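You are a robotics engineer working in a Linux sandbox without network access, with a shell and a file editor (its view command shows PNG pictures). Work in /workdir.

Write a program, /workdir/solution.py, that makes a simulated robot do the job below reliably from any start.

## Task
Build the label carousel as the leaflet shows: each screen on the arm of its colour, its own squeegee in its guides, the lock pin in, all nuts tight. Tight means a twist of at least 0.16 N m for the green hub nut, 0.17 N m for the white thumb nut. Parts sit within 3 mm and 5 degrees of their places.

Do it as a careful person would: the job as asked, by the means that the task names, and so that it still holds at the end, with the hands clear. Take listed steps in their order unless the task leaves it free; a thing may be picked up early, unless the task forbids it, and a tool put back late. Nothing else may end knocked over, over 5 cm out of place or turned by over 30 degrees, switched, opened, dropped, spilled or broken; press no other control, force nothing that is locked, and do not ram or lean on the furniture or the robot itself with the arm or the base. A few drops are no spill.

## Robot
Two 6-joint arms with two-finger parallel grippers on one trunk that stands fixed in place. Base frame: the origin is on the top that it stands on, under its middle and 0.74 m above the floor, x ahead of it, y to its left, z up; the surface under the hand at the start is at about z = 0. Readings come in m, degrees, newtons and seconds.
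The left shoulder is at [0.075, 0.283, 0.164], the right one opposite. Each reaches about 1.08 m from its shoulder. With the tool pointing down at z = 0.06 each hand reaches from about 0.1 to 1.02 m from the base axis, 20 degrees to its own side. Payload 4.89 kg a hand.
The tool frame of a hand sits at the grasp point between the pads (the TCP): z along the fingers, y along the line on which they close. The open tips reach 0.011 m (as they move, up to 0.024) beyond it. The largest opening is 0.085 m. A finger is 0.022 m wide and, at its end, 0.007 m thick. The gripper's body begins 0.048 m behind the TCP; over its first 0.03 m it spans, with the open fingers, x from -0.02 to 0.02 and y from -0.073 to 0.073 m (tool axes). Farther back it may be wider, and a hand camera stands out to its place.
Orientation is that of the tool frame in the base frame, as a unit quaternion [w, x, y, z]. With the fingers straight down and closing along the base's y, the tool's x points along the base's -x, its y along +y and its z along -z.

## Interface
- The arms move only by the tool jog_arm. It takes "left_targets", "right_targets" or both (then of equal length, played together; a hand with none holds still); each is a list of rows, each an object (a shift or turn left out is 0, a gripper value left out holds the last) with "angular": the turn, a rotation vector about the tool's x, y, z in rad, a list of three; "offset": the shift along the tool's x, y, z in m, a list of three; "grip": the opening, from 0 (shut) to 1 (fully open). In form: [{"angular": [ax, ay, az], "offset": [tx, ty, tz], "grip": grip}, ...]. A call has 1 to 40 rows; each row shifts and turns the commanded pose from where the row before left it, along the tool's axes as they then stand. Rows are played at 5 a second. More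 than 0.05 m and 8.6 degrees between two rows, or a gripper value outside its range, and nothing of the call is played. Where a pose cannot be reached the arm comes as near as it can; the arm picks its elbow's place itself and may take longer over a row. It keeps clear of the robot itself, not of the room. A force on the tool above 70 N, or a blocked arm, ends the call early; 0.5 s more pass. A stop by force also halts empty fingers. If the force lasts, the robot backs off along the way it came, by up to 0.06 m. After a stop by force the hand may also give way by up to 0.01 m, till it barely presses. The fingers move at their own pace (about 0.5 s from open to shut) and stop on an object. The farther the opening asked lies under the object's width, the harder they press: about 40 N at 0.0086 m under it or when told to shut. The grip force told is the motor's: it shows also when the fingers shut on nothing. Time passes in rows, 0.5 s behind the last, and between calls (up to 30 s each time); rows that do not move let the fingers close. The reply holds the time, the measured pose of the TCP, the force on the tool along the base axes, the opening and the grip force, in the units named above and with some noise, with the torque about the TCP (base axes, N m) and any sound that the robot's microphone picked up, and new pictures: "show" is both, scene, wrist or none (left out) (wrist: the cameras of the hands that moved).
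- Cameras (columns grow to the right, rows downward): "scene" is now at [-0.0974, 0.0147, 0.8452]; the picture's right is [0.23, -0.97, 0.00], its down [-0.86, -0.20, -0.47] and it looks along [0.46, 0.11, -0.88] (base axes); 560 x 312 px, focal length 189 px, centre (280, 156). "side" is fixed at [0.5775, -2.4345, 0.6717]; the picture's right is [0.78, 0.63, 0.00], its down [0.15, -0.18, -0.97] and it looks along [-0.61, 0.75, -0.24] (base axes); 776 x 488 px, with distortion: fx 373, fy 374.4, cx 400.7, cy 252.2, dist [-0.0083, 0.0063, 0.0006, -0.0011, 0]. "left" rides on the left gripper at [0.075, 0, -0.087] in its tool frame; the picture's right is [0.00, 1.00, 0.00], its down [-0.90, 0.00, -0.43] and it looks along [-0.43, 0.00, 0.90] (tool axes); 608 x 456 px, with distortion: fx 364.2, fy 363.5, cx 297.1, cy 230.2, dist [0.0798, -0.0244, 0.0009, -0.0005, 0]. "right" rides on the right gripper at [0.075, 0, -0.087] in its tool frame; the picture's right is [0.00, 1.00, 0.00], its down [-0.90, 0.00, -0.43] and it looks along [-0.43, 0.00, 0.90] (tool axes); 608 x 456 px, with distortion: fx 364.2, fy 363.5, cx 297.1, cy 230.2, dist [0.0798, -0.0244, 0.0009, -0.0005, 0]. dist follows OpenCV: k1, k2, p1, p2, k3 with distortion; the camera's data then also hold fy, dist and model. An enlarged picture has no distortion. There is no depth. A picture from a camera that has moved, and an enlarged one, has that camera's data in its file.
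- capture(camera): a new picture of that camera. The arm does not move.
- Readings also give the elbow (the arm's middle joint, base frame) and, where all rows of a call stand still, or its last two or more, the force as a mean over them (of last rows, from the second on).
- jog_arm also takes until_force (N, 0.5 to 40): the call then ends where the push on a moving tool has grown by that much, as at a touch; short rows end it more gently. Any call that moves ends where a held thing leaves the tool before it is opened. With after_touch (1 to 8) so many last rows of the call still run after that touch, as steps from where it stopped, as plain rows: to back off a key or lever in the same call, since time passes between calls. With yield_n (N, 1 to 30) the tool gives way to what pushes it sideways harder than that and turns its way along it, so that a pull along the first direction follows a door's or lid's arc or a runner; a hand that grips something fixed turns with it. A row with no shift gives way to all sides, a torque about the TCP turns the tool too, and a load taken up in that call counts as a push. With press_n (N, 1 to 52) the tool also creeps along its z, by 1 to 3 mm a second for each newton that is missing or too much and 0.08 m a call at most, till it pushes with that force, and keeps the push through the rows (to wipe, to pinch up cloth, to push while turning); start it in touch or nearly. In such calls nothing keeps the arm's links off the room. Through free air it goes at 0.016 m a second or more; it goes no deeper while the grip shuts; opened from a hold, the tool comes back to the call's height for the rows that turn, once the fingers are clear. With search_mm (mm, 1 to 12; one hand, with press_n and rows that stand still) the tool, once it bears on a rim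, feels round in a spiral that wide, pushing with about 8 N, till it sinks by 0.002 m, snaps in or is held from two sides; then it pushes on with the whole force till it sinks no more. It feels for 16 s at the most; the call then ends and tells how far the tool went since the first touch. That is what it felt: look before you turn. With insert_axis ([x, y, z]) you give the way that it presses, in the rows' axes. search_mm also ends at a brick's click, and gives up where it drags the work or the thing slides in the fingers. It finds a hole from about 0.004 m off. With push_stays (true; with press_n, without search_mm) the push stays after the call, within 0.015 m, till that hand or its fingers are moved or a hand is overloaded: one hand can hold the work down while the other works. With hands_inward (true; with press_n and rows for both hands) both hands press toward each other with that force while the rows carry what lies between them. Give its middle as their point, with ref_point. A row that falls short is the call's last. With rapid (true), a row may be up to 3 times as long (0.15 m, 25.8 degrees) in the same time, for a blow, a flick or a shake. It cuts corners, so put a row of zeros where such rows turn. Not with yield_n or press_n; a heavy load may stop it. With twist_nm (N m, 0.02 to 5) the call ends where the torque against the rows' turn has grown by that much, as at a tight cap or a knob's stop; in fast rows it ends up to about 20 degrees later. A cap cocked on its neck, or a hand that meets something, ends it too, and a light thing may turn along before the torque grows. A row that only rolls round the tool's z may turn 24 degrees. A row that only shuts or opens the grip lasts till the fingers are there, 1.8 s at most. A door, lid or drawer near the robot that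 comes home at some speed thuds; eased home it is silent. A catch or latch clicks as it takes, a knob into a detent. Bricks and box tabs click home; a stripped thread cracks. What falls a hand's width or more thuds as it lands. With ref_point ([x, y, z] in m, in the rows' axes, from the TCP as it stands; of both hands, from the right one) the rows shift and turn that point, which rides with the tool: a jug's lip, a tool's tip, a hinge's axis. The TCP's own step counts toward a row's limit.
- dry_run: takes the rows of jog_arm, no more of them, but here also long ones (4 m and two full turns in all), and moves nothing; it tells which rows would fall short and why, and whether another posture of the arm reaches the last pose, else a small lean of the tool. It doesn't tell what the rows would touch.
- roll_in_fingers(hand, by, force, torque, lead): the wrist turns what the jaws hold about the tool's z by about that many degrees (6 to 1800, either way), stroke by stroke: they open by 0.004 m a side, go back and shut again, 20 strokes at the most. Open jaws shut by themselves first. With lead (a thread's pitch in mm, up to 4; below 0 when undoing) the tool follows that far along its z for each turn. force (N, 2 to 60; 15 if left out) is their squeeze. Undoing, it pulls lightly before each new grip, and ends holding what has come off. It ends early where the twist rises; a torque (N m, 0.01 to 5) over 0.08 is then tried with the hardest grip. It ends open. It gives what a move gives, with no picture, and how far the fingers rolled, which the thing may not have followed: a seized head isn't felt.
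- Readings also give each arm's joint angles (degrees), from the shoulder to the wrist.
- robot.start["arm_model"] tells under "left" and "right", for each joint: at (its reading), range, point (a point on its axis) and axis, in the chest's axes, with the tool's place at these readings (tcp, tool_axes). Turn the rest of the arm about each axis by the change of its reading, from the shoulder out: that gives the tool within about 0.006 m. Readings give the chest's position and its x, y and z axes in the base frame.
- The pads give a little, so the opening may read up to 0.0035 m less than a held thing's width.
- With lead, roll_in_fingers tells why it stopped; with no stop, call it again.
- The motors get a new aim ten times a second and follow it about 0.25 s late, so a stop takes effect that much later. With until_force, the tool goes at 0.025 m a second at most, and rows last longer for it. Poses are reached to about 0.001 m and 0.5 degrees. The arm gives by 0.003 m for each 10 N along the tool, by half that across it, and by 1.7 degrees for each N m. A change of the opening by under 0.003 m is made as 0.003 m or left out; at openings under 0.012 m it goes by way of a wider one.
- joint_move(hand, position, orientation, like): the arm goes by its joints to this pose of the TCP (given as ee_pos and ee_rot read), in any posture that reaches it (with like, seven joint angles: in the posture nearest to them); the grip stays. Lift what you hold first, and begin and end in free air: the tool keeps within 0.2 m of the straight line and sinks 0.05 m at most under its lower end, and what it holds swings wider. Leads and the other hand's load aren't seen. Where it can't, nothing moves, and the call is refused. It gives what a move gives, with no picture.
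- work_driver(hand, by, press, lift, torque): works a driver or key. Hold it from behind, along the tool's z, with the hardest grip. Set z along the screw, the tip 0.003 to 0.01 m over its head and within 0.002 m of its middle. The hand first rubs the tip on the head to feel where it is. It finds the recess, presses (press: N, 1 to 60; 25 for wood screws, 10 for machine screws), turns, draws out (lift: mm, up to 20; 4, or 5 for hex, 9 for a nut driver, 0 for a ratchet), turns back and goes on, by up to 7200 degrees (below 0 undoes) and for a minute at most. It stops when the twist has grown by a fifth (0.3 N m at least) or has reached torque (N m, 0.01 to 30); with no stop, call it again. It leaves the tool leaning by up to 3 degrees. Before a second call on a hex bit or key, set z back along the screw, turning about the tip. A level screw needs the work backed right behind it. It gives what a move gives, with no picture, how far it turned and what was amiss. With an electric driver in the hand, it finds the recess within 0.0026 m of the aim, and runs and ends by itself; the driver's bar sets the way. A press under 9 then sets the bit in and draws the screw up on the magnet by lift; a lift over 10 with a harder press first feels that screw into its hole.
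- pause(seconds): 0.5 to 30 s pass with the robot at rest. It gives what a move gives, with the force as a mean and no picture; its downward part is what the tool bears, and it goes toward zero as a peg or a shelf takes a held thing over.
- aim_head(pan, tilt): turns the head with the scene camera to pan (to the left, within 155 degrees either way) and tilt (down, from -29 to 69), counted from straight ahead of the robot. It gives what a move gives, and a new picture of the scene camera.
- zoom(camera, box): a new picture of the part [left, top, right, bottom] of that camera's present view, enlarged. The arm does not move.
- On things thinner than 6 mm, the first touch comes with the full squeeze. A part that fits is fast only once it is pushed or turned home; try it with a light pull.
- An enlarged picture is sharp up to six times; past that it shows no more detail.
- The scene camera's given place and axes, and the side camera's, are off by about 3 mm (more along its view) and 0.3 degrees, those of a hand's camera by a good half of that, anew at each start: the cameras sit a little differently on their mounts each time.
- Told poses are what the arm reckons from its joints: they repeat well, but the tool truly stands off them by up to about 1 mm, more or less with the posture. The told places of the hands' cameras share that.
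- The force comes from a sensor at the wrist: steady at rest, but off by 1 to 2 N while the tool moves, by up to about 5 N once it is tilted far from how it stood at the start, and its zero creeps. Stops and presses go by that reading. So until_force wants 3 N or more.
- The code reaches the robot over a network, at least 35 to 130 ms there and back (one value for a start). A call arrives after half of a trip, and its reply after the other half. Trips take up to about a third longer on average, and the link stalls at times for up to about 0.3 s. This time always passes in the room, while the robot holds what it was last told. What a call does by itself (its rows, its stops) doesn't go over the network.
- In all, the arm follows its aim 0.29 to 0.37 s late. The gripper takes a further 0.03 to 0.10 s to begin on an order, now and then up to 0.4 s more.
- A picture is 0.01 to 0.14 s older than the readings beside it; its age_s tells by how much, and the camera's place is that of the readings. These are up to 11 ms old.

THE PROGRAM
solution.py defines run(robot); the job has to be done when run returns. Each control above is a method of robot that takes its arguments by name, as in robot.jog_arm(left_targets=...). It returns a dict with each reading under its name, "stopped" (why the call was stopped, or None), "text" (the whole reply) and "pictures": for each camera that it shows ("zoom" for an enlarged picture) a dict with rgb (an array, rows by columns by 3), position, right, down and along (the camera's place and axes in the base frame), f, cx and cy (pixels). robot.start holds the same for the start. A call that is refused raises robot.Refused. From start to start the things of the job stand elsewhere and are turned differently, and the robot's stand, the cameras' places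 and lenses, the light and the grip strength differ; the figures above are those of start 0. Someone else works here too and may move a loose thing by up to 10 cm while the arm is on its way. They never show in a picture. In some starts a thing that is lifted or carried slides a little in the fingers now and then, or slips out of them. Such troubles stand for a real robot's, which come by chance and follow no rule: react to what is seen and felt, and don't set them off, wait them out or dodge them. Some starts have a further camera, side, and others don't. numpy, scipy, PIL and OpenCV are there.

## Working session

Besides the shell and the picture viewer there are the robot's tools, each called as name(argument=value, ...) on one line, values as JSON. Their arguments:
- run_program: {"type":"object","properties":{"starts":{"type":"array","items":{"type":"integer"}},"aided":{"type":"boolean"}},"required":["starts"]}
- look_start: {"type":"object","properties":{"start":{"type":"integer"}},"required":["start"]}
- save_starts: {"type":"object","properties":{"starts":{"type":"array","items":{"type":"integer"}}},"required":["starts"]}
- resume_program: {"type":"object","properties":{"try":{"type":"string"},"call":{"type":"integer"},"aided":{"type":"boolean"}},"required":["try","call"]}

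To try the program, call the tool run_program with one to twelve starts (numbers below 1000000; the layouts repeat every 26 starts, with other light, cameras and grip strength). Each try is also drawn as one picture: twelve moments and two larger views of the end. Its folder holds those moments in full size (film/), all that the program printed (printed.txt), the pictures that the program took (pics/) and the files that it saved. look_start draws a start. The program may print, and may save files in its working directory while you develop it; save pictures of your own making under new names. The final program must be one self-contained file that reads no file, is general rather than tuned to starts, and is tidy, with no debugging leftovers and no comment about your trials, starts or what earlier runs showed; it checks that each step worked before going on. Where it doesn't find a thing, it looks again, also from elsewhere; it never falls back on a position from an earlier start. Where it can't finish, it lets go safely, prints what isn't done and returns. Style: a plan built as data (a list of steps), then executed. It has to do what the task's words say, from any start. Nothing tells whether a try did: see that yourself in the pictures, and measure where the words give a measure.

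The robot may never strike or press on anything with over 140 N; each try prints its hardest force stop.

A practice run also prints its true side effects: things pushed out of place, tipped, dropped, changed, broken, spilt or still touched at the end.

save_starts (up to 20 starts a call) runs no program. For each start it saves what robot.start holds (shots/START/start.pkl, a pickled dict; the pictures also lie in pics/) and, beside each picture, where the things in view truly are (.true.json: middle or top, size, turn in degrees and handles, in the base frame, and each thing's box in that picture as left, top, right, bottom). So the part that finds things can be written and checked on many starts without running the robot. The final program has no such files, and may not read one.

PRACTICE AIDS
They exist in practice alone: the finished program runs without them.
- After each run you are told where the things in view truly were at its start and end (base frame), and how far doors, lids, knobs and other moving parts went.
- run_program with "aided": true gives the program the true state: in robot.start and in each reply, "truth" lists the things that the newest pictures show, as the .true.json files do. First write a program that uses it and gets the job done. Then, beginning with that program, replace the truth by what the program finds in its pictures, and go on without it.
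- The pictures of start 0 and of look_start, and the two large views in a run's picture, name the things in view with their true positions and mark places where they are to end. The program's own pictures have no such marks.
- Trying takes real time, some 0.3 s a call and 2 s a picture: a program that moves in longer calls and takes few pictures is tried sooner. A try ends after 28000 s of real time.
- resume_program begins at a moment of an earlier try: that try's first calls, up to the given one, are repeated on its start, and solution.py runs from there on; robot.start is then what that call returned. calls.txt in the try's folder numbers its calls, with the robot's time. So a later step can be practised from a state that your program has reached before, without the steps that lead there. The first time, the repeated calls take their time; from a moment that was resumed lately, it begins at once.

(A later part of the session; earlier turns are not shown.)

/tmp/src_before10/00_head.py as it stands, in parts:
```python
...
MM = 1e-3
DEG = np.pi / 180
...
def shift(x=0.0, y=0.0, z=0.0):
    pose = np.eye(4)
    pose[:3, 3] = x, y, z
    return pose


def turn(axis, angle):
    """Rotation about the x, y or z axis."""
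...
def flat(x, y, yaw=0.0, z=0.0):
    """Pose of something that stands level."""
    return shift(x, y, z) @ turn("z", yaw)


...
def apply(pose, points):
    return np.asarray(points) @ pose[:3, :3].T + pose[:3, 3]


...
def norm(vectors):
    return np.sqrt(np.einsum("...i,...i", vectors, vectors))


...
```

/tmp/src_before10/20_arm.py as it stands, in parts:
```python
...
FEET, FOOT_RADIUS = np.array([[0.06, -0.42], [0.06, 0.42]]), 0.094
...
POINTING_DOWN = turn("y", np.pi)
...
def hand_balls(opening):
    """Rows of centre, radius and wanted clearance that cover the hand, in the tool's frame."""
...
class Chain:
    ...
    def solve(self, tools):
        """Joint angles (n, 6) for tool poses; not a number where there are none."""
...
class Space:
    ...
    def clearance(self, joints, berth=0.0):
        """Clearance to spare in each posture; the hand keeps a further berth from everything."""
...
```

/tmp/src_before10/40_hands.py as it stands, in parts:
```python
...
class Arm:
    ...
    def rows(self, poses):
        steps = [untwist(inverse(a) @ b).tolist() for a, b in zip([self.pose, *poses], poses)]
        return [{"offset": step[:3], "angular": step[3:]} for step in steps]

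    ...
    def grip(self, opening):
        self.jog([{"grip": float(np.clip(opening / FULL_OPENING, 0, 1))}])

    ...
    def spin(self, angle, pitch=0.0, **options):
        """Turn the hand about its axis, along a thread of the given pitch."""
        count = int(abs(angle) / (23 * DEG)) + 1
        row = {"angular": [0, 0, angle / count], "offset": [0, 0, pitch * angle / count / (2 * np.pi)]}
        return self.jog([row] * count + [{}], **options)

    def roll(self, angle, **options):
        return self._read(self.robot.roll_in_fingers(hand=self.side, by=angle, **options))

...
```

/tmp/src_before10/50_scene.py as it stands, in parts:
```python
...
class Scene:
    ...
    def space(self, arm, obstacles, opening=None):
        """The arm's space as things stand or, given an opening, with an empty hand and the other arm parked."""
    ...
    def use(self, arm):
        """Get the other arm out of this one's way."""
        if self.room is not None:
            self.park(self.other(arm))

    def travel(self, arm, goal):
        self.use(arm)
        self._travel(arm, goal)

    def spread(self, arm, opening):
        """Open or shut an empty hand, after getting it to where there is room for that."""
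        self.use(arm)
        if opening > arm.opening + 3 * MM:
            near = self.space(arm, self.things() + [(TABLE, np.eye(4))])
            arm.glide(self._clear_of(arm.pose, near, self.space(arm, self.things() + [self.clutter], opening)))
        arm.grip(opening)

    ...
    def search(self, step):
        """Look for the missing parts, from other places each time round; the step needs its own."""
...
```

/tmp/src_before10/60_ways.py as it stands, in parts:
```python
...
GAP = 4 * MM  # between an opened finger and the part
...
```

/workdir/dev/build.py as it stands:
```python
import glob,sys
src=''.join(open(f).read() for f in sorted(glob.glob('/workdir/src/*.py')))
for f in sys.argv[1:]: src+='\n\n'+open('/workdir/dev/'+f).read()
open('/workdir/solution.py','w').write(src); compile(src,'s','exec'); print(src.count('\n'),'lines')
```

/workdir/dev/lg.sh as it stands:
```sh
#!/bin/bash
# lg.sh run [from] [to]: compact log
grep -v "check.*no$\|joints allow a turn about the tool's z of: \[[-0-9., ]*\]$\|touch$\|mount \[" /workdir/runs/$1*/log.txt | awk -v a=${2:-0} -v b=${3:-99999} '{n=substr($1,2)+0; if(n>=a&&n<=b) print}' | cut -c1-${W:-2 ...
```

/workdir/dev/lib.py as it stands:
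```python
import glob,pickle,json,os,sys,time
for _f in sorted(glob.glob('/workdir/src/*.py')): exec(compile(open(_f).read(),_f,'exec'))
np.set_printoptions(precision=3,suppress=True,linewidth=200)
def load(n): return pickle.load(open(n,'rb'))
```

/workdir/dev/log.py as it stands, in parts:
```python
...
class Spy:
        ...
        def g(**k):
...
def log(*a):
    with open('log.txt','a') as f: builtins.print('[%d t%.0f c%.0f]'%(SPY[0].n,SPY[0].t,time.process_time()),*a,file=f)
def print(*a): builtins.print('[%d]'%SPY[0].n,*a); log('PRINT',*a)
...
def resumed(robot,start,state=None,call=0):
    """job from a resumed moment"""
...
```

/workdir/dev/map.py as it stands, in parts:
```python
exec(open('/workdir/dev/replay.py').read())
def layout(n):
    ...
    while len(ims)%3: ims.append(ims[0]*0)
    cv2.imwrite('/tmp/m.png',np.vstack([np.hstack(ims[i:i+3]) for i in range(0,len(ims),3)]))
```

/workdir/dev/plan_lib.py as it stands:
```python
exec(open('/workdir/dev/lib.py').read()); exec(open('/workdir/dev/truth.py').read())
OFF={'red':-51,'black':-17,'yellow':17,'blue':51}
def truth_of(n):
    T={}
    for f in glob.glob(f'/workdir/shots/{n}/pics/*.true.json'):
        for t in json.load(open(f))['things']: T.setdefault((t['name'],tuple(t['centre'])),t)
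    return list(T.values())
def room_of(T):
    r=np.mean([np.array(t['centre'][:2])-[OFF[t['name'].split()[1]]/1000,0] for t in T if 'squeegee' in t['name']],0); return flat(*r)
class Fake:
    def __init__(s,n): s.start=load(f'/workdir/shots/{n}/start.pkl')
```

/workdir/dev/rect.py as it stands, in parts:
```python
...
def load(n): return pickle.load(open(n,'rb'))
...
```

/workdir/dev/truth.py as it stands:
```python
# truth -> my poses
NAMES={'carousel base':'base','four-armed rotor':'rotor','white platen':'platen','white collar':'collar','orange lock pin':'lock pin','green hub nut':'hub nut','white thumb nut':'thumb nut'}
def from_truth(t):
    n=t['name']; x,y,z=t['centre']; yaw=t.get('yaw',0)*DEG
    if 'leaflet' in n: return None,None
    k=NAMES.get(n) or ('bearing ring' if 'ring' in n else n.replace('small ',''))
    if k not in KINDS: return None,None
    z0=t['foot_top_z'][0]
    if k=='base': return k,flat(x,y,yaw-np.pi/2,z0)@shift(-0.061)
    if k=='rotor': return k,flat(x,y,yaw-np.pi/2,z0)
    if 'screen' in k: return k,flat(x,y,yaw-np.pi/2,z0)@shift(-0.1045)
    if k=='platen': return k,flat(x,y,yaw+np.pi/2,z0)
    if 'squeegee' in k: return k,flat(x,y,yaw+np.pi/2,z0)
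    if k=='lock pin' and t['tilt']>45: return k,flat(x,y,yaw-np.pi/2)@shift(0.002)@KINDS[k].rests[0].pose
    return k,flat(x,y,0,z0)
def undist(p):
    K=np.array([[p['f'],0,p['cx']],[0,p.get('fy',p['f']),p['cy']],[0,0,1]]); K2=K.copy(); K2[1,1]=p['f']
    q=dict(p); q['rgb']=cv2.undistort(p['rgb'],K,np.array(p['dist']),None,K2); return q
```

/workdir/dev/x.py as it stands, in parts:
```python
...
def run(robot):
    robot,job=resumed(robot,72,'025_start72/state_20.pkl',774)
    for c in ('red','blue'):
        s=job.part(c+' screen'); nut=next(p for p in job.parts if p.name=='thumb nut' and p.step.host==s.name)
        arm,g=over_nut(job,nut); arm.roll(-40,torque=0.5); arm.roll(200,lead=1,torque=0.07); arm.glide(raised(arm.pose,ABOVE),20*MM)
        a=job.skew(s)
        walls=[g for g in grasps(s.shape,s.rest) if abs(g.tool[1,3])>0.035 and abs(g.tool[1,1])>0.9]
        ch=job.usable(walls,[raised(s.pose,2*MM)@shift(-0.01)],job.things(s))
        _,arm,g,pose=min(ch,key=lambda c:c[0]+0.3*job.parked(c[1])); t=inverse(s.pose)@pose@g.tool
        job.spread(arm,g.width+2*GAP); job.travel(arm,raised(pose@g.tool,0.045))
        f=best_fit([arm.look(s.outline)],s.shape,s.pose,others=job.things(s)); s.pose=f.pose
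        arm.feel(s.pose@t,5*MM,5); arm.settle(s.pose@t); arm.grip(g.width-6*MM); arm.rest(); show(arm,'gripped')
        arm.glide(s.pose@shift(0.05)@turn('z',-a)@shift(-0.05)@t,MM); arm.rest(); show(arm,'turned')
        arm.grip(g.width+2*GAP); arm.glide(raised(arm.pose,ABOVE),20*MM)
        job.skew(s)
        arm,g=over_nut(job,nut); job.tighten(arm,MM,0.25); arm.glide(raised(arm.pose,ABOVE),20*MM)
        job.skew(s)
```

resume_program(try="025_start72", call=774)

```text
start 72: the program ran to its end; ended at 1709 s after 93 calls; force stops 0; side effects: none; picture: runs/029_start72/film.png
truly, at the start (base frame, m): carousel base middle [0.326, 0.376, 0.047], turned -89.0 degrees; white platen middle [0.357, 0.149, 0.006], turned -173.0 degrees; brass bearing ring middle [0.656, 0.067, 0.004], turned -17.0 degrees; four-armed rotor middle [0.396, 0.595, 0.017], turned -92.0 degrees; white collar middle [0.456, 0.229, 0.004], turned -173.0 degrees; yellow screen middle [0.539, 0.343, 0.014], turned 0.0 degrees; small yellow squeegee middle [0.517, 0.081, 0.033], turned -90.0 degrees; red screen middle [0.2, 0.551, 0.014], turned -44.0 degrees; small red squeegee middle [0.449, 0.081, 0.033], turned -90.0 degrees; blue screen middle [0.532, 0.51, 0.014], turned 176.0 degrees; small blue squeegee middle [0.551, 0.081, 0.033], turned -90.0 degrees; black screen middle [0.232, 0.225, 0.014], turned -13.0 degrees; small black squeegee middle [0.483, 0.081, 0.033], turned -90.0 degrees; orange lock pin middle [0.564, 0.191, 0.007], turned 70.0 degrees; exposure tube middle [0.415, 0.01, 0.02], turned -90.0 degrees; exposure tube middle [0.415, -0.028, 0.02], turned -90.0 degrees
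truly, at the end (base frame, m): carousel base middle [0.326, 0.376, 0.047], turned -89.0 degrees; white platen middle [0.259, 0.375, 0.052], turned -89.0 degrees; four-armed rotor middle [0.387, 0.378, 0.071], turned -87.0 degrees; yellow screen middle [0.283, 0.373, 0.076], turned -87.0 degrees; red screen middle [0.39, 0.274, 0.076], turned 0.0 degrees; small red squeegee middle [0.39, 0.218, 0.091], turned -180.0 degrees; blue screen middle [0.491, 0.381, 0.076], turned 91.0 degrees; small blue squeegee middle [0.546, 0.382, 0.091], turned -89.0 degrees; black screen middle [0.383, 0.482, 0.076], turned -178.0 degrees; small black squeegee middle [0.382, 0.537, 0.091], turned 1.0 degrees; orange lock pin middle [0.362, 0.351, 0.061], turned -131.0 degrees; green hub nut middle [0.387, 0.377, 0.09], turned -73.0 degrees; white thumb nut middle [0.384, 0.438, 0.085], turned -14.0 degrees; white thumb nut middle [0.39, 0.318, 0.085], turned 96.0 degrees; white thumb nut middle [0.447, 0.38, 0.085], turned 116.0 degrees; white thumb nut middle [0.327, 0.375, 0.085], turned -103.0 degrees
truly, parts that move: light switch rocker turns from -7 (shut) to 7 (open) degrees: 7 at the start, 7 to 7 on the way, 7 at the end
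```

```bash
cd /workdir; W=230 dev/lg.sh 029_start72 | grep -v "dry_run\|check"
```

```text
[778 t1490 c0] nut (387.1 317.5 78.0 yaw -1.3 lean 0.0) 0.9465461474324679
[782 t1502 c0]      > roll_in_fingers {'hand': 'left', 'by': -40, 'torque': 0.5} fingers rolled: -40.0 | strokes: 1
[783 t1514 c0]      > roll_in_fingers {'hand': 'left', 'by': 200, 'lead': 1, 'torque': 0.07} fingers rolled: 8.0 | strokes: 2 | stopped: the twist at the wrist rose to the torque asked for
[790 t1530 c7] SKEW red screen -2.20
[799 t1544 c7] gripped (426.5 272.5 92.9 yaw 90.2 lean 0.4) open 9.2 F [-0.2  0.1 -0.2] M [0.0, 0.0, 0.05] q6 -88
[801 t1547 c7] turned (428.7 273.9 93.0 yaw 91.9 lean 0.4) open 9.2 F [-1.3 -2.6 -0.2] M [0.07, 0.0, -0.14] q6 -86
[809 t1562 c13] SKEW red screen -2.14
[814 t1570 c13] nut (389.9 318.3 78.0 yaw -1.2 lean 0.0) 0.9498336514231904
[819 t1588 c13]      > roll_in_fingers {'hand': 'left', 'by': 720, 'lead': 1.0, 'torque': 0.25} fingers rolled: 8.0 | strokes: 2 | stopped: the twist at the wrist rose to the torque asked for
[823 t1595 c17] SKEW red screen -2.07
[827 t1606 c17] nut (446.4 380.0 78.0 yaw 15.0 lean 0.0) 0.9407040239327833
[831 t1618 c17]      > roll_in_fingers {'hand': 'left', 'by': -40, 'torque': 0.5} fingers rolled: -40.0 | strokes: 1
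[832 t1631 c17]      > roll_in_fingers {'hand': 'left', 'by': 200, 'lead': 1, 'torque': 0.07} fingers rolled: 8.0 | strokes: 2 | stopped: the twist at the wrist rose to the torque asked for
[836 t1640 c22] SKEW blue screen -1.54
[846 t1660 c23] gripped (492.2 344.3 92.7 yaw -178.7 lean 0.3) open 9.2 F [-0.3 -0.8 -0.5] M [0.01, -0.02, 0.1] q6 -6
[848 t1663 c23] turned (492.7 345.8 92.5 yaw -177.3 lean 0.5) open 9.2 F [-3.4 -1.8 -0.3] M [-0.03, 0.17, -0.13] q6 -5
[853 t1672 c26] SKEW blue screen -1.53
[858 t1684 c26] nut (446.5 381.4 78.0 yaw 15.0 lean 0.0) 0.9412553946549208
[863 t1702 c26]      > roll_in_fingers {'hand': 'left', 'by': 720, 'lead': 1.0, 'torque': 0.25} fingers rolled: 8.0 | strokes: 2 | stopped: the twist at the wrist rose to the torque asked for
[867 t1709 c29] SKEW blue screen -1.53
```

```bash
cd /workdir && python - <<'EOF'
s=open('dev/x.py').read()
s=s.replace("arm.roll(-40,torque=0.5);","arm.grip(g.width-10*MM); arm.spin(-60*DEG); arm.grip(g.width+2*GAP);")
open('dev/x.py','w').write(s)
EOF
python dev/build.py log.py nc.py x.py
```

```text
2261 lines
```

resume_program(try="025_start72", call=774)

```text
start 72: the program ran to its end; ended at 1710 s after 97 calls; force stops 0; side effects: none; picture: runs/030_start72/film.png
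truly, at the start (base frame, m): carousel base middle [0.326, 0.376, 0.047], turned -89.0 degrees; white platen middle [0.357, 0.149, 0.006], turned -173.0 degrees; brass bearing ring middle [0.656, 0.067, 0.004], turned -17.0 degrees; four-armed rotor middle [0.396, 0.595, 0.017], turned -92.0 degrees; white collar middle [0.456, 0.229, 0.004], turned -173.0 degrees; yellow screen middle [0.539, 0.343, 0.014], turned 0.0 degrees; small yellow squeegee middle [0.517, 0.081, 0.033], turned -90.0 degrees; red screen middle [0.2, 0.551, 0.014], turned -44.0 degrees; small red squeegee middle [0.449, 0.081, 0.033], turned -90.0 degrees; blue screen middle [0.532, 0.51, 0.014], turned 176.0 degrees; small blue squeegee middle [0.551, 0.081, 0.033], turned -90.0 degrees; black screen middle [0.232, 0.225, 0.014], turned -13.0 degrees; small black squeegee middle [0.483, 0.081, 0.033], turned -90.0 degrees; orange lock pin middle [0.564, 0.191, 0.007], turned 70.0 degrees; exposure tube middle [0.415, 0.01, 0.02], turned -90.0 degrees; exposure tube middle [0.415, -0.028, 0.02], turned -90.0 degrees
truly, at the end (base frame, m): carousel base middle [0.326, 0.376, 0.047], turned -89.0 degrees; white platen middle [0.259, 0.375, 0.052], turned -89.0 degrees; four-armed rotor middle [0.387, 0.378, 0.071], turned -89.0 degrees; yellow screen middle [0.283, 0.375, 0.076], turned -89.0 degrees; red screen middle [0.387, 0.274, 0.076], turned -1.0 degrees; small red squeegee middle [0.387, 0.218, 0.091], turned 179.0 degrees; blue screen middle [0.491, 0.378, 0.076], turned 90.0 degrees; small blue squeegee middle [0.547, 0.377, 0.091], turned -90.0 degrees; black screen middle [0.386, 0.482, 0.076], turned -180.0 degrees; small black squeegee middle [0.387, 0.537, 0.091], turned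 0.0 degrees; orange lock pin middle [0.362, 0.352, 0.061], turned -131.0 degrees; green hub nut middle [0.387, 0.377, 0.09], turned -73.0 degrees; white thumb nut middle [0.386, 0.438, 0.085], turned -16.0 degrees; white thumb nut middle [0.388, 0.318, 0.085], turned 94.0 degrees; white thumb nut middle [0.447, 0.379, 0.085], turned 114.0 degrees; white thumb nut middle [0.327, 0.377, 0.085], turned -105.0 degrees
truly, parts that move: light switch rocker turns from -7 (shut) to 7 (open) degrees: 7 at the start, 7 to 7 on the way, 7 at the end
```

```bash
cd /workdir; W=230 dev/lg.sh 030_start72 | grep -v "dry_run\|check"
```

```text
[778 t1490 c0] nut (387.1 317.5 78.0 yaw -1.3 lean 0.0) 0.9465461474324679
[785 t1512 c0]      > roll_in_fingers {'hand': 'left', 'by': 200, 'lead': 1, 'torque': 0.07} fingers rolled: 38.0 | strokes: 2 | stopped: the twist at the wrist rose to the torque asked for
[792 t1530 c7] SKEW red screen -2.22
[801 t1546 c7] gripped (422.2 270.1 93.0 yaw -92.3 lean 0.6) open 8.8 F [ 0.1  0.3 -0.2] M [-0.01, 0.01, 0.01] q6 90
[803 t1549 c7] turned (424.8 271.0 93.2 yaw -90.5 lean 0.3) open 9.2 F [ 0.6  0.8 -0.5] M [-0.08, -0.03, -0.11] q6 92
[811 t1568 c13] SKEW red screen -2.19
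[816 t1576 c13] nut (388.4 317.5 78.0 yaw -1.3 lean 0.0) 0.9429548190217626
[821 t1595 c13]      > roll_in_fingers {'hand': 'left', 'by': 720, 'lead': 1.0, 'torque': 0.25} fingers rolled: 8.0 | strokes: 2 | stopped: the twist at the wrist rose to the torque asked for
[825 t1602 c17] SKEW red screen -2.06
[829 t1613 c17] nut (447.0 377.8 78.0 yaw 15.0 lean 0.0) 0.9415184491681119
[837 t1635 c17]      > roll_in_fingers {'hand': 'left', 'by': 200, 'lead': 1, 'torque': 0.07} fingers rolled: 0.0 | strokes: 2 | stopped: the twist at the wrist rose to the torque asked for
[841 t1644 c21] SKEW blue screen -1.53
[851 t1663 c21] gripped (492.3 341.0 92.8 yaw 179.8 lean 0.3) open 9.2 F [ 0.5 -0.5 -0.2] M [0.05, 0.05, 0.03] q6 -8
[853 t1665 c21] turned (492.4 341.9 92.6 yaw -179.3 lean 0.3) open 9.2 F [-2.1  1.2 -0.4] M [0.01, 0.01, -0.08] q6 -7
[858 t1674 c23] SKEW blue screen -1.59
[863 t1685 c24] nut (446.8 379.6 78.0 yaw 15.0 lean 0.0) 0.9425050492863715
[867 t1702 c24]      > roll_in_fingers {'hand': 'left', 'by': 720, 'lead': 1.0, 'torque': 0.25} fingers rolled: 8.0 | strokes: 2 | stopped: the twist at the wrist rose to the torque asked for
[871 t1709 c26] SKEW blue screen -1.57
```

```bash
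cd /workdir && python - <<'EOF'
s=open('dev/x.py').read()
s=s.replace(" arm.roll(200,lead=1,torque=0.07);","").replace("spin(-60*DEG)","spin((-120 if c=='red' else -70)*DEG)")
open('dev/x.py','w').write(s)
EOF
python dev/build.py log.py nc.py x.py
```

```text
2261 lines
```

resume_program(try="025_start72", call=774)

```text
start 72: the program ran to its end; ended at 1681 s after 93 calls; force stops 0; side effects: none; picture: runs/031_start72/film.png
truly, at the start (base frame, m): carousel base middle [0.326, 0.376, 0.047], turned -89.0 degrees; white platen middle [0.357, 0.149, 0.006], turned -173.0 degrees; brass bearing ring middle [0.656, 0.067, 0.004], turned -17.0 degrees; four-armed rotor middle [0.396, 0.595, 0.017], turned -92.0 degrees; white collar middle [0.456, 0.229, 0.004], turned -173.0 degrees; yellow screen middle [0.539, 0.343, 0.014], turned 0.0 degrees; small yellow squeegee middle [0.517, 0.081, 0.033], turned -90.0 degrees; red screen middle [0.2, 0.551, 0.014], turned -44.0 degrees; small red squeegee middle [0.449, 0.081, 0.033], turned -90.0 degrees; blue screen middle [0.532, 0.51, 0.014], turned 176.0 degrees; small blue squeegee middle [0.551, 0.081, 0.033], turned -90.0 degrees; black screen middle [0.232, 0.225, 0.014], turned -13.0 degrees; small black squeegee middle [0.483, 0.081, 0.033], turned -90.0 degrees; orange lock pin middle [0.564, 0.191, 0.007], turned 70.0 degrees; exposure tube middle [0.415, 0.01, 0.02], turned -90.0 degrees; exposure tube middle [0.415, -0.028, 0.02], turned -90.0 degrees
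truly, at the end (base frame, m): carousel base middle [0.326, 0.376, 0.047], turned -89.0 degrees; white platen middle [0.259, 0.375, 0.052], turned -89.0 degrees; four-armed rotor middle [0.387, 0.377, 0.071], turned -89.0 degrees; yellow screen middle [0.283, 0.375, 0.076], turned -89.0 degrees; red screen middle [0.387, 0.273, 0.076], turned 0.0 degrees; small red squeegee middle [0.387, 0.217, 0.091], turned 179.0 degrees; blue screen middle [0.491, 0.378, 0.076], turned 90.0 degrees; small blue squeegee middle [0.547, 0.378, 0.091], turned -90.0 degrees; black screen middle [0.387, 0.481, 0.076], turned 180.0 degrees; small black squeegee middle [0.387, 0.537, 0.091], turned 0.0 degrees; orange lock pin middle [0.362, 0.351, 0.061], turned -133.0 degrees; green hub nut middle [0.387, 0.377, 0.09], turned -73.0 degrees; white thumb nut middle [0.386, 0.437, 0.085], turned -16.0 degrees; white thumb nut middle [0.388, 0.317, 0.085], turned 100.0 degrees; white thumb nut middle [0.447, 0.378, 0.085], turned 104.0 degrees; white thumb nut middle [0.327, 0.376, 0.085], turned -105.0 degrees
truly, parts that move: light switch rocker turns from -7 (shut) to 7 (open) degrees: 7 at the start, 7 to 7 on the way, 7 at the end
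```

```bash
cd /workdir; W=230 dev/lg.sh 031_start72 | grep -v "dry_run\|check"
```

```text
[778 t1490 c1] nut (387.1 317.5 78.0 yaw -1.3 lean 0.0) 0.943685326343626
[789 t1512 c5] SKEW red screen -1.92
[799 t1529 c5] gripped (424.8 272.1 92.5 yaw 89.3 lean 0.2) open 9.2 F [ 0.  -0.7 -0.1] M [-0.02, 0.02, 0.03] q6 -89
[801 t1531 c5] turned (426.7 272.8 92.7 yaw 91.6 lean 0.6) open 8.8 F [ 0.2 -0.2 -0.2] M [0.03, 0.03, -0.01] q6 -87
[809 t1548 c14] SKEW red screen -0.67
[814 t1558 c14] nut (389.1 317.8 78.0 yaw -1.3 lean 0.0) 0.9483442851976511
[818 t1578 c14]      > roll_in_fingers {'hand': 'left', 'by': 720, 'lead': 1.0, 'torque': 0.25} fingers rolled: 101.0 | strokes: 3 | stopped: the twist at the wrist rose to the torque asked for
[822 t1584 c18] SKEW red screen -0.95
[826 t1595 c18] nut (446.6 379.2 78.0 yaw 15.0 lean 0.0) 0.9434042361611685
[837 t1615 c22] SKEW blue screen -1.53
[846 t1632 c22] gripped (492.2 342.7 92.9 yaw -179.2 lean 0.7) open 8.8 F [ 0.4  0.6 -0.1] M [-0.07, 0.02, 0.01] q6 -7
[848 t1635 c22] turned (494.2 344.1 92.4 yaw -177.7 lean 0.3) open 8.8 F [-1.6 -0.2 -0.5] M [-0.01, -0.08, 0.07] q6 -5
[853 t1644 c24] SKEW blue screen -0.20
[858 t1654 c24] nut (446.6 380.3 78.0 yaw 15.0 lean 0.0) 0.940830648622483
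[863 t1676 c24]      > roll_in_fingers {'hand': 'left', 'by': 720, 'lead': 1.0, 'torque': 0.25} fingers rolled: 78.0 | strokes: 3 | stopped: the twist at the wrist rose to the torque asked for
[867 t1681 c27] SKEW blue screen -0.34
```

```bash
cd /workdir; cat dev/t6.py; cat dev/replay.py; grep -E "WAY|out of reach, app" runs/025_start77/log.txt | tail -24 | sed -E 's/left hand out of reach, approached as far as the arm can://' | cut -c1-170; W=200 dev/lg.sh 025_start69 322 340 | head -24
```

```text
# offline dry planning over saved survey states (layout numbers): simulates the whole plan without a robot
exec(open('/workdir/dev/map.py').read().split("if __name__=='__main__':\n    ims")[0])
def short(n): return ''.join(x[:3] for x in n.split()).replace('thunut','tn').replace('squ','Q').replace('scr','S')
def dry(job,first=2):
    out=[]
    def fake_aside(part,goals,suits,ghosts):
        w=job.detour(part,goals,suits,ghosts)
        if w is None: raise Trouble(part.name+' cannot be reached')
        out.append('<%s %s%.1f%s>'%(short(part.name),w.arm.side[0],w.cost,('/' if w.grasp.slant else '')+(' side%.0f'%(1e3*norm(sidestep(part)[:2,3])) if sidestep(part)[:2,3].any() else ''))); part.pose=w.goal
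    job.set_aside=fake_aside; job.search=lambda s:None
    W=[]
    job.take=lambda w:W.append(w)
    def fake_seize(w): out.append('DRAG'+w.arm.side[0]+str(six(inverse(w.part.pose@shift(0.061))@w.goal@shift(0.061)).round()[[0,1,5]])); w.part.pose=w.goal; w.arm.load_pose=np.eye(4)
    job.seize=fake_seize; job.let_go=lambda a:None; job.remeasure=lambda a,p:0
    for a in job.arms: a.feel=lambda *a:None
    try: job.set_up(PLAN[1]); out.append('h%.2f l%.0f'%(job.hardship(job.part('base').pose),job.leeway(job.part('base').pose)*1e3))
    except Trouble as t: out.append('FAIL site %s'%t); return out
    for step in PLAN[first:]:
        if not any(p.name==step.part for p in job.loose()): continue
        try: job.fetch(step); w=W[-1]
        except Trouble as t: out.append('FAIL %s: %s'%(step.part,t)); break
        if sidestep(w.part)[:2,3].any(): out.append('side%.0f'%(1e3*norm(sidestep(w.part)[:2,3])))
        if w.cost>1.2 or ('squee' in step.part and w.grasp.width<0.02): out.append('%s:%s%.1f'%(short(step.part),w.arm.side[0],w.cost))
        w.part.pose=job.target(step); w.part.step=step
        for a in job.arms: a.joints=PARKING[a.side]+(0.3 if a is w.arm else 0)
    else:
        for c in COLOURS:
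            s=job.part(c+' screen'); walls=[g for g in grasps(s.shape,s.rest) if abs(g.tool[1,3])>0.035 and abs(g.tool[1,1])>0.9]
            ch=job.usable(walls,[raised(s.pose,2*MM)@shift(x) for x in (0.012,0,-0.01)],job.things(s)); b=min(ch,key=lambda c:c[0],default=None)
            out.append('n%s%.1f'%(b[1].side[0],b[0]-1) if b else 'NONUDGE')
        base=job.part('base').pose
        ab=[level(base)@turn("z",h*DEG)@aimed([0.23*d,0,0.08],d,0,20*DEG) for d in (0.45,0.35) for h in (45,-45,135,-135,0,90,-90,180)]
        out.append('v'+'/'.join(str(int((job.space(a,job.things()+[job.clutter],0.07).clearance(a.chain.solve(ab),BERTH)>0).sum())) for a in job.arms))
    return out
def culprit(job,arm,tool,opening,obst):
    q=arm.chain.solve(tool)
    if not np.isfinite(q).all(): return 'noIK'
    if arm.chain.margin(q)[0]<0: return 'range'
    out=[]
    for sh,po in job.surroundings()+obst+[(TABLE,np.eye(4))]:
        sp=job.space(arm,[],opening); sp.obstacles=Space(arm.chain,sp.hand,[(sh,po)],sp.other_arm).obstacles; sp.other_arm=(sp.other_arm[0]+5,sp.other_arm[1])
        c=sp._clearance(q,0)[0]; sp.obstacles=[]
        if c<=0 and c<sp._clearance(q,0)[0]: out.append('%s%.0f'%(([short(k) for k in KINDS if KINDS[k].shape is sh]+[k[:4] for k in ('WALLS','LEAFLET','TABLE') if globals()[k] is sh]+['ROBO']*(sh in ROBOT_FRAME)+['fix'])[0],c*1e3))
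    sp=job.space(arm,[],opening); sp.obstacles=[]; c=sp._clearance(q,0)[0]
    if c<=0: out.append('arms%.0f'%(c*1e3))
    return '+'.join(out) or 'ok'
def why(job,part,poses=None):
    for arm in job.arms:
        r=Counter(culprit(job,arm,p@g.tool,g.width+2*GAP,job.things(part))+'/'+culprit(job,arm,raised(p@g.tool,ABOVE),g.width+2*GAP,job.things(part)) for g in grasps(part.shape,part.rest) for p in (poses or alike(part.pose,part.rest))[::3 if not part.rest.symmetry else 1])
        print('  ',arm.side,dict(sorted(r.items(),key=lambda kv:len(kv[0]))[:24]))
if __name__=='__main__':
  for n in map(int,sys.argv[1:]):
    job=layout(n); t=time.time()
    print(n,' '.join(dry(job)),'%.0fs'%(time.time()-t),flush=True)
exec(open('/workdir/dev/plan_lib.py').read())
_l=open('/workdir/dev/log.py').read()
exec(_l.split('class Spy')[0]); exec('def load_state'+_l.split('def load_state')[1].split('def resumed')[0]); exec('def overlay'+_l.split('def overlay')[1].split('def note')[0].replace("'o%03d","'/tmp/o%03d"))
def getview(run,n,mount=None):
    d=load(f'/workdir/runs/{run}/v{n:03d}.pkl'); p=dict(d['p']); p['rgb']=cv2.imdecode(p['rgb'],1)[...,::-1].copy()
    m=mount if mount is not None else d['mount'] if d['mount'] is not None else np.eye(4)
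    v=View(p,m); v.blockers=[(finger_shape(d['opening']),d['tool'])]; v.n=n; v.d=d; return v
def numbers(run): return sorted(int(os.path.basename(f)[1:-4]) for f in glob.glob(f'/workdir/runs/{run}/v[0-9]*.pkl'))
[640 t1181 c87] WAY thumb nut left cost 4.44 pick (180.2 431.5 24.7 yaw 180.0 lean 55.0) place (280.8 686.6 24.7 yaw -30.0 lean 55.0)
[645 t1188 c87]      > jog_arm {}  row 2 (row 2: the arm would meet the robot's body; short by 0.011 m and 0.0 degrees)
[645 t1188 c88] WAY thumb nut left cost 3.74 pick (179.4 430.2 26.9 yaw 180.0 lean 43.0) place (337.3 276.9 26.9 yaw 150.0 lean 43.0)
[650 t1193 c88]      > jog_arm {}  row 2 (row 2: the arm would meet the robot's body; short by 0.011 m and 0.0 degrees)
[650 t1193 c89] WAY thumb nut left cost 4.23 pick (179.4 430.1 26.9 yaw -0.0 lean 43.0) place (365.4 273.6 26.9 yaw -120.0 lean 43.0)
[655 t1203 c89]      > jog_arm {}  row 2 (row 2: the arm would meet the robot's body; short by 0.031 m and 0.0 degrees)
[655 t1203 c90] WAY thumb nut left cost 4.21 pick (179.6 430.4 26.9 yaw -180.0 lean 43.0) place (337.3 276.9 26.9 yaw 150.0 lean 43.0)
[660 t1214 c90]      > jog_arm {}  row 3 (row 3: the arm would meet the robot's body; short by 0.011 m and 0.0 degrees)
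[660 t1214 c91] WAY thumb nut left cost 4.54 pick (179.3 430.3 26.9 yaw -180.0 lean 43.0) place (337.3 276.9 26.9 yaw 150.0 lean 43.0)
[665 t1219 c91]      > jog_arm {}  row 2 (row 2: the arm would meet the robot's body; short by 0.01 m and 0.0 degrees)
[665 t1219 c92] WAY thumb nut left cost 4.65 pick (179.2 430.1 26.9 yaw 0.0 lean 43.0) place (325.4 273.7 26.9 yaw -120.0 lean 43.0)
[670 t1229 c92]      > jog_arm {}  row 3 (row 3: the arm would meet the robot's body; short by 0.031 m and 0.0 degrees)
[670 t1229 c93] WAY thumb nut left cost 4.32 pick (179.5 430.4 26.9 yaw -180.0 lean 43.0) place (334.1 273.7 26.9 yaw 120.0 lean 43.0)
[675 t1239 c93]      > jog_arm {}  row 4 (row 4: the arm would meet the robot's body; short by 0.011 m and 0.0 degrees)
[675 t1239 c94] WAY thumb nut left cost 4.87 pick (179.1 430.5 26.9 yaw 0.0 lean 43.0) place (325.4 273.7 26.9 yaw -120.0 lean 43.0)
[680 t1249 c94]      > jog_arm {}  row 2 (row 2: the arm would meet the robot's body; short by 0.031 m and 0.0 degrees)
[680 t1249 c95] WAY thumb nut left cost 4.55 pick (179.6 430.5 26.9 yaw 0.0 lean 43.0) place (365.4 313.6 26.9 yaw -120.0 lean 43.0)
[685 t1254 c95]      > jog_arm {}  row 2 (row 2: the arm would meet the robot's body; short by 0.011 m and 0.0 degrees)
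[685 t1254 c96] WAY thumb nut left cost 4.71 pick (179.9 430.7 26.9 yaw -180.0 lean 43.0) place (365.4 273.6 26.9 yaw 60.0 lean 43.0)
[690 t1264 c96]      > jog_arm {}  row 3 (row 3: the arm would meet the robot's body; short by 0.011 m and 0.0 degrees)
[690 t1264 c97] WAY thumb nut left cost 5.11 pick (179.4 430.3 26.9 yaw -179.9 lean 43.0) place (365.4 313.6 26.9 yaw 60.0 lean 43.0)
[695 t1270 c97]      > jog_arm {}  row 5 (row 5: the arm would meet the robot's body; short by 0.011 m and 0.0 degrees)
[695 t1270 c98] WAY thumb nut left cost 4.52 pick (179.1 430.6 26.9 yaw -179.9 lean 43.0) place (334.1 273.7 26.9 yaw 120.0 lean 43.0)
[700 t1275 c98]      > jog_arm {}  row 2 (row 2: the arm would meet the robot's body; short by 0.01 m and 0.0 degrees)
[322 t539 c50] spin 59.07295289542724 None [ 0.19 -0.08  0.04] [-0.2 -0.8  0.2]
[326 t572 c50]      > roll_in_fingers {'hand': 'left', 'by': 720, 'lead': 1.25, 'torque': 0.24} fingers rolled: 277.0 | strokes: 4 | stopped: the twist at the wrist rose to the torque asked for
[328 t574 c50]   placed hub nut score 0.93 n 159 (350.2 409.9 83.1 yaw 179.8 lean 0.6) target (350.3 409.6 82.5 yaw 179.8 lean 0.0)
[328 t574 c50] STATE 8
[328 t574 c51] WAY red screen left cost 1.60 pick (125.0 618.4 28.9 yaw -138.0 lean 24.0) place (167.6 183.6 29.2 yaw 150.0 lean 24.0)
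[330 t576 c51]      > dry_run {} every row is in reach
[332 t581 c52]   check red screen (161.3 651.8 -0.2 yaw -137.9 lean 0.2) score 0.90 n 468 col 0.51 OK
[334 t583 c52]      > dry_run {} every row is in reach
[338 t588 c52]      > dry_run {} every row is in reach
[340 t593 c52] PRINT slide on yellow screen (rotor): there is no room for the hand
[340 t593 c52] PRINT slide on yellow screen (rotor): there is no room for the hand
[340 t593 c52] PRINT slide on yellow screen (rotor): there is no room for the hand
[340 t593 c52] PRINT slide on yellow screen (rotor): there is no room for the hand
[340 t593 c52] PRINT slide on yellow screen (rotor): there is no room for the hand
[340 t593 c53] PRINT slide on yellow screen (rotor): there is no room for the hand
[340 t593 c53] PRINT slide on yellow screen (rotor): there is no room for the hand
[340 t593 c53] PRINT slide on yellow screen (rotor): there is no room for the hand
[340 t593 c53] PRINT slide on yellow screen (rotor): there is no room for the hand
[340 t593 c53] PRINT slide on yellow screen (rotor): there is no room for the hand
[340 t593 c53] PRINT slide on yellow screen (rotor): there is no room for the hand
[340 t593 c53] PRINT slide on yellow screen (rotor): there is no room for the hand
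[340 t593 c53] PRINT FAILED 8 yellow screen
[340 t593 c53] STATE end
[340 t593 c53] END
```

```bash
cd /workdir && cat > dev/x.py <<'EOF'
def run(robot):
    robot,job=resumed(robot,72,'025_start72/state_20.pkl',774); robot.n=0
    rng=np.random.default_rng(1); out=[]
    def tool(b,r,z,head,lean,flip): return flat(*FEET[1],b,z)@shift(r)@turn('z',head)@POINTING_DOWN@turn('y',lean)@turn('z',flip)
    for arm in job.arms[::-1]:
        for b in np.array([-100,-70,-40,-10,20,50,80,110] if arm.side=='left' else [-110,-80,-50,-20])*DEG:
          for flip in (0,np.pi):
            try: job.spread(arm,0.032); job.travel(arm,tool(b,0.25,0.2,0,35*DEG,flip))
            except Trouble as t: log('skip',arm.side,b/DEG,flip,t); continue
            sp=job.space(arm,[],0.032); sp.obstacles=sp.obstacles[:4]; n=0
            for k in range(200):
                z=rng.uniform(0.025,0.13); h=rng.uniform(-0.6,0.6); l=rng.choice([15,24,36,43,55])*DEG; bb=b+rng.uniform(-0.25,0.25)
                rs=np.arange(0.2,0.08,-0.001); c=sp.clearance(arm.chain.solve([tool(bb,r,z,h,l,flip) for r in rs]))
                if c[0]<0.005 or (c>0).all(): continue
                r0=rs[(c<=0).argmax()]
                if r0>0.14: continue
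                poses=[tool(bb,0.2,z,h,l,flip)]+[tool(bb,r0+0.02-0.001*i,z,h,l,flip) for i in range(38)]
                text=robot._r.dry_run(**{arm.side+'_targets':arm.rows(poses)})['text']
                m=re.search(r"fall short: row (\d+)",text); row=int(m[1]) if m else None
                out.append((arm.side,poses,row,text[:300])); n+=1
                if n>=14: break
    pickle.dump(out,open('probe.pkl','wb')); print(len(out))
EOF
python dev/build.py log.py x.py
```

```text
2234 lines
```

resume_program(try="025_start72", call=774)

```text
start 72: the program ran to its end; ended at 1645 s after 284 calls; force stops 0; side effects: none; picture: runs/032_start72/film.png
truly, at the start (base frame, m): carousel base middle [0.326, 0.376, 0.047], turned -89.0 degrees; white platen middle [0.357, 0.149, 0.006], turned -173.0 degrees; brass bearing ring middle [0.656, 0.067, 0.004], turned -17.0 degrees; four-armed rotor middle [0.396, 0.595, 0.017], turned -92.0 degrees; white collar middle [0.456, 0.229, 0.004], turned -173.0 degrees; yellow screen middle [0.539, 0.343, 0.014], turned 0.0 degrees; small yellow squeegee middle [0.517, 0.081, 0.033], turned -90.0 degrees; red screen middle [0.2, 0.551, 0.014], turned -44.0 degrees; small red squeegee middle [0.449, 0.081, 0.033], turned -90.0 degrees; blue screen middle [0.532, 0.51, 0.014], turned 176.0 degrees; small blue squeegee middle [0.551, 0.081, 0.033], turned -90.0 degrees; black screen middle [0.232, 0.225, 0.014], turned -13.0 degrees; small black squeegee middle [0.483, 0.081, 0.033], turned -90.0 degrees; orange lock pin middle [0.564, 0.191, 0.007], turned 70.0 degrees; exposure tube middle [0.415, 0.01, 0.02], turned -90.0 degrees; exposure tube middle [0.415, -0.028, 0.02], turned -90.0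 degrees
truly, at the end (base frame, m): carousel base middle [0.326, 0.376, 0.047], turned -89.0 degrees; white platen middle [0.259, 0.375, 0.052], turned -89.0 degrees; four-armed rotor middle [0.387, 0.377, 0.071], turned -90.0 degrees; yellow screen middle [0.283, 0.377, 0.076], turned -90.0 degrees; small yellow squeegee middle [0.227, 0.377, 0.091], turned -90.0 degrees; red screen middle [0.385, 0.273, 0.076], turned -2.0 degrees; small red squeegee middle [0.383, 0.218, 0.091], turned 177.0 degrees; blue screen middle [0.491, 0.375, 0.076], turned 88.0 degrees; small blue squeegee middle [0.547, 0.373, 0.091], turned -92.0 degrees; black screen middle [0.389, 0.481, 0.076], turned 179.0 degrees; small black squeegee middle [0.39, 0.537, 0.091], turned -1.0 degrees; white thumb nut middle [0.327, 0.377, 0.085], turned -106.0 degrees; exposure tube middle [0.415, 0.01, 0.02], turned -90.0 degrees; carousel leaflet middle [0.692, 0.36, 0.133], turned -90.0 degrees; exposure tube middle [0.415, -0.028, 0.02], turned -90.0 degrees; light switch rocker middle [0.25, 0.685, 0.453], turned to 7.0 degrees (shut -7.0, open 7.0)
truly, parts that move: light switch rocker turns from -7 (shut) to 7 (open) degrees: 7 at the start, 7 to 7 on the way, 7 at the end
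[60] 224
```

```bash
cd /workdir; grep skip runs/032_start72/log.txt; cat dev/plan_lib.py | head -30; sed -n 1,25p dev/map.py; cat > /tmp/a.py <<'EOF'
exec(open('/workdir/dev/replay.py').read())
D=load('/workdir/runs/032_start72/probe.pkl'); H=hand_balls(0.032); rows=[]
for side,poses,row,text in D:
    if row is None: print(side,'none'); continue
    if row<=2: print(side,'early',row,text[-100:]); continue
    p=poses[row-2]; pts=apply(p,H[:,:3]); r=norm(pts[:,:2]-FEET[1])-H[:,3]; k=r.argmin()
    rows.append((side=='left',np.arctan2(*(pts[k,:2]-FEET[1])[::-1])/DEG,pts[k,2]*1e3,r[k]*1e3,22-row+1))
rows=np.array(rows); rows=rows[np.argsort(rows[:,2])]
import matplotlib; matplotlib.use('Agg'); import matplotlib.pyplot as plt
f,a=plt.subplots(1,2,figsize=(12,5)); s=a[0].scatter(rows[:,3],rows[:,2],c=rows[:,1],cmap='jet'); plt.colorbar(s); a[0].grid(); s=a[1].scatter(rows[:,1],rows[:,4],c=rows[:,2],cmap='jet'); plt.colorbar(s); a[1].grid(); plt.savefig('/tmp/m.png',dpi=80)
EOF
python /tmp/a.py 2>&1 | sort | uniq -c | head
```

```text
[31 t1575 c5] skip left 50.0 0 there is no room for the hand
[32 t1576 c5] skip left 50.0 3.141592653589793 there is no room for the hand
[33 t1577 c5] skip left 80.0 0 there is no room for the hand
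[34 t1578 c5] skip left 80.0 3.141592653589793 there is no room for the hand
[35 t1578 c5] skip left 110.0 0 there is no room for the hand
[36 t1580 c5] skip left 110.0 3.141592653589793 there is no room for the hand
[41 t1592 c5] skip right -110.0 0 there is no room for the hand
[42 t1593 c6] skip right -110.0 3.141592653589793 there is no room for the hand
exec(open('/workdir/dev/lib.py').read()); exec(open('/workdir/dev/truth.py').read())
OFF={'red':-51,'black':-17,'yellow':17,'blue':51}
def truth_of(n):
    T={}
    for f in glob.glob(f'/workdir/shots/{n}/pics/*.true.json'):
        for t in json.load(open(f))['things']: T.setdefault((t['name'],tuple(t['centre'])),t)
    return list(T.values())
def room_of(T):
    r=np.mean([np.array(t['centre'][:2])-[OFF[t['name'].split()[1]]/1000,0] for t in T if 'squeegee' in t['name']],0); return flat(*r)
class Fake:
    def __init__(s,n): s.start=load(f'/workdir/shots/{n}/start.pkl')
exec(open('/workdir/dev/replay.py').read())
def layout(n):
    job=Job(Fake(n),PLAN); load_state(job,'/workdir/dev/states/%d.pkl'%n); job.part('base').step=PLAN[1]; return job
COL=dict(white=(255,255,255),metal=(170,170,170),slate=(110,100,100),black=(20,20,20),yellow=(0,220,240),red=(30,30,220),blue=(220,100,30),green=(40,190,40),orange=(0,120,255),wood=(120,180,215),brass=(30,170,200),dark=(0,0,0))
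def draw(job,S=0.62,ghosts=True):
    im=np.full((int(850*S),int(900*S),3),(70,85,70),np.uint8); o=job.room[:2,3]
    def px(p): return np.c_[(o[1]+0.65-p[:,1])*1e3*S,(o[0]+0.28-p[:,0])*1e3*S].astype(np.int32)
    def put(shape,pose,default,fill=True):
        for s in shape.solids:
            if s.half[2]==0 and not s.colour: continue
            p=np.vstack([rim(s,s.centre[2]+k*s.half[2],0.003)[0] for k in (-1,1)]); h=cv2.convexHull(px(apply(pose,p)))
            cv2.fillConvexPoly(im,h,COL.get(s.colour,default)) if fill else cv2.polylines(im,[h],True,default,1)
    for sh,po in job.surroundings(): put(sh,po,(150,110,150),False)
    for sh,po in job.fixtures(): put(sh,po,(150,110,150))
    for p in job.parts: put(p.shape,p.pose,(140,140,140))
    if ghosts:
        for sh,po in job.ghosts():
            if sh.radius>0.06: put(Shape(sh.solids[:2]),po,(255,200,120),False)
    return im
if __name__=='__main__':
    ims=[]
    for n in map(int,sys.argv[1:]): im=draw(layout(n)); cv2.putText(im,str(n),(8,28),0,0.9,(255,255,255),2); ims.append(im)
    while len(ims)%3: ims.append(ims[0]*0)
    cv2.imwrite('/tmp/m.png',np.vstack([np.hstack(ims[i:i+3]) for i in range(0,len(ims),3)]))
      1     ^^^^^^^^^^^^^^^^^
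      1     import matplotlib; matplotlib.use('Agg'); import matplotlib.pyplot as plt
      1   File "/tmp/a.py", line 9, in <module>
      1 ModuleNotFoundError: No module named 'matplotlib'
      1 Traceback (most recent call last):
      1 left early 1 ast pose from here; it does with the tool turned by [-7.0, -10.0, -9.0] degrees about the base axes)
      1 left early 1 e robot's body; short by 0.138 m and 11.0 degrees; no clear posture reaches the last pose from here)
      1 left early 1 e robot's body; short by 0.149 m and 10.0 degrees; no clear posture reaches the last pose from here)
      1 left early 1 he robot's body; short by 0.108 m and 5.0 degrees; no clear posture reaches the last pose from here)
      1 left early 1 last pose from here; it does with the tool turned by [-8.0, -9.0, -9.0] degrees about the base axes)
```

```bash
cd /workdir && grep -c leant runs/032_start72/log.txt; grep leant runs/032_start72/log.txt | head -3 | cut -c1-250; sed -i '/matplotlib/d; /plt\./d' /tmp/a.py; cat >> /tmp/a.py <<'EOF'
for z0 in range(0,140,10):
    r=rows[(rows[:,2]>=z0)&(rows[:,2]<z0+10)]; r=r[np.argsort(r[:,1])]
    print(z0,' '.join('%s%.0f:%.0f(%d)'%('' if a[0] else 'R',a[1],a[3],a[4]) for a in r))
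EOF
python /tmp/a.py 2>&1 | grep -v early | cut -c1-420;  python /tmp/a.py | grep early | cut -c1-14 | sort | uniq -c
```

```text
0
left none
left none
left none
left none
left none
right none
right none
right none
right none
right none
right none
right none
0 
10 -71:83(-5) -32:76(-12) R-16:85(-4)
20 -78:93(-1) -75:93(-1) -73:94(0) -61:88(-6) R-60:94(0) R-60:90(-2) -48:95(0) -40:83(-8) 4:90(-4) 20:96(-3) 35:87(-6)
30 -88:94(0) -80:92(-2) R-70:98(4) R-63:101(7) R-58:102(8) R-56:101(7) R-52:100(6) -48:102(8) R-28:91(-3) R-26:89(-5) R-24:87(-7) R-17:91(-3) -14:91(-3) -7:95(1) 24:97(2) 30:92(-4)
40 -100:100(6) -95:98(4) -93:98(4) R-70:97(3) -69:98(4) -61:99(-9) -59:101(7) -55:103(9) -40:100(6) R-39:100(6) -37:96(2) -32:92(-2) -25:92(-2) -10:93(-1)
50 -77:96(2) -68:100(4) -68:99(5) R-36:98(4) -34:98(4) -34:95(1) -30:92(-2) R-26:96(2) -22:95(1) R-7:97(3) 13:102(8) 25:98(4) 32:98(4) 43:94(-1)
60 -100:99(5) -73:95(1) R-69:99(5) R-67:100(6) -65:100(6) R-65:101(7) R-54:102(8) R-49:101(7) -14:95(-3) -7:97(-1) R-7:99(5) 9:102(8)
70 -96:98(4) R-72:93(-1) R-70:97(3) R-69:97(3) -56:102(1) R-47:100(6) -38:98(4) R-25:98(4) R-22:95(1) R-12:89(-7) R-11:92(-3) -9:91(-2) -7:91(-1) -6:98(4) 3:98(4) 12:100(-2) 17:101(7) 35:87(-5)
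80 -79:86(-12) R-73:90(2) R-72:69(-13) -70:89(-3) R-67:89(4) R-63:89(5) -46:96(6) R-33:85(-1) -33:86(-2) -7:92(-13) 5:93(5) 23:85(-10)
90 -67:64(-14) R-61:65(-11) -58:67(-9) -50:88(6) -48:75(-13) R-43:89(5) R-41:60(-16) -40:76(-5) R-37:61(-16) -17:84(-12) -8:78(-15) -2:65(-15) R-2:60(-16) 37:93(-9)
100 -98:77(-15) -88:70(-14) -83:87(-11) R-79:67(-10) -74:68(-11) -69:70(-8) R-65:68(-8) R-61:67(-9) -56:71(-5) -52:72(-4) R-50:70(-6) -45:88(-5) -40:72(-15) -39:67(-9) R-22:67(-12) R-21:65(-12) -0:76(-16) 26:96(-11)
110 -94:81(-10) R-91:74(-5) -89:89(-9) -81:77(1) R-76:72(-4) R-72:69(-7) R-66:72(-4) R-65:69(-7) -50:72(-4) -40:76(-4) -36:91(-8) -33:101(-6) -15:75(-1) -2:75(-11) -1:100(-8) 9:81(-13) 10:77(-4) 21:74(-10) 42:84(-13)
120 R-58:77(1) -40:77(1) -20:82(-9) -18:81(3)
130 R-70:84(-5)
      1 left early 1 a
      2 left early 1 e
      1 left early 1 h
      1 left early 1 l
      7 left early 1 m
```

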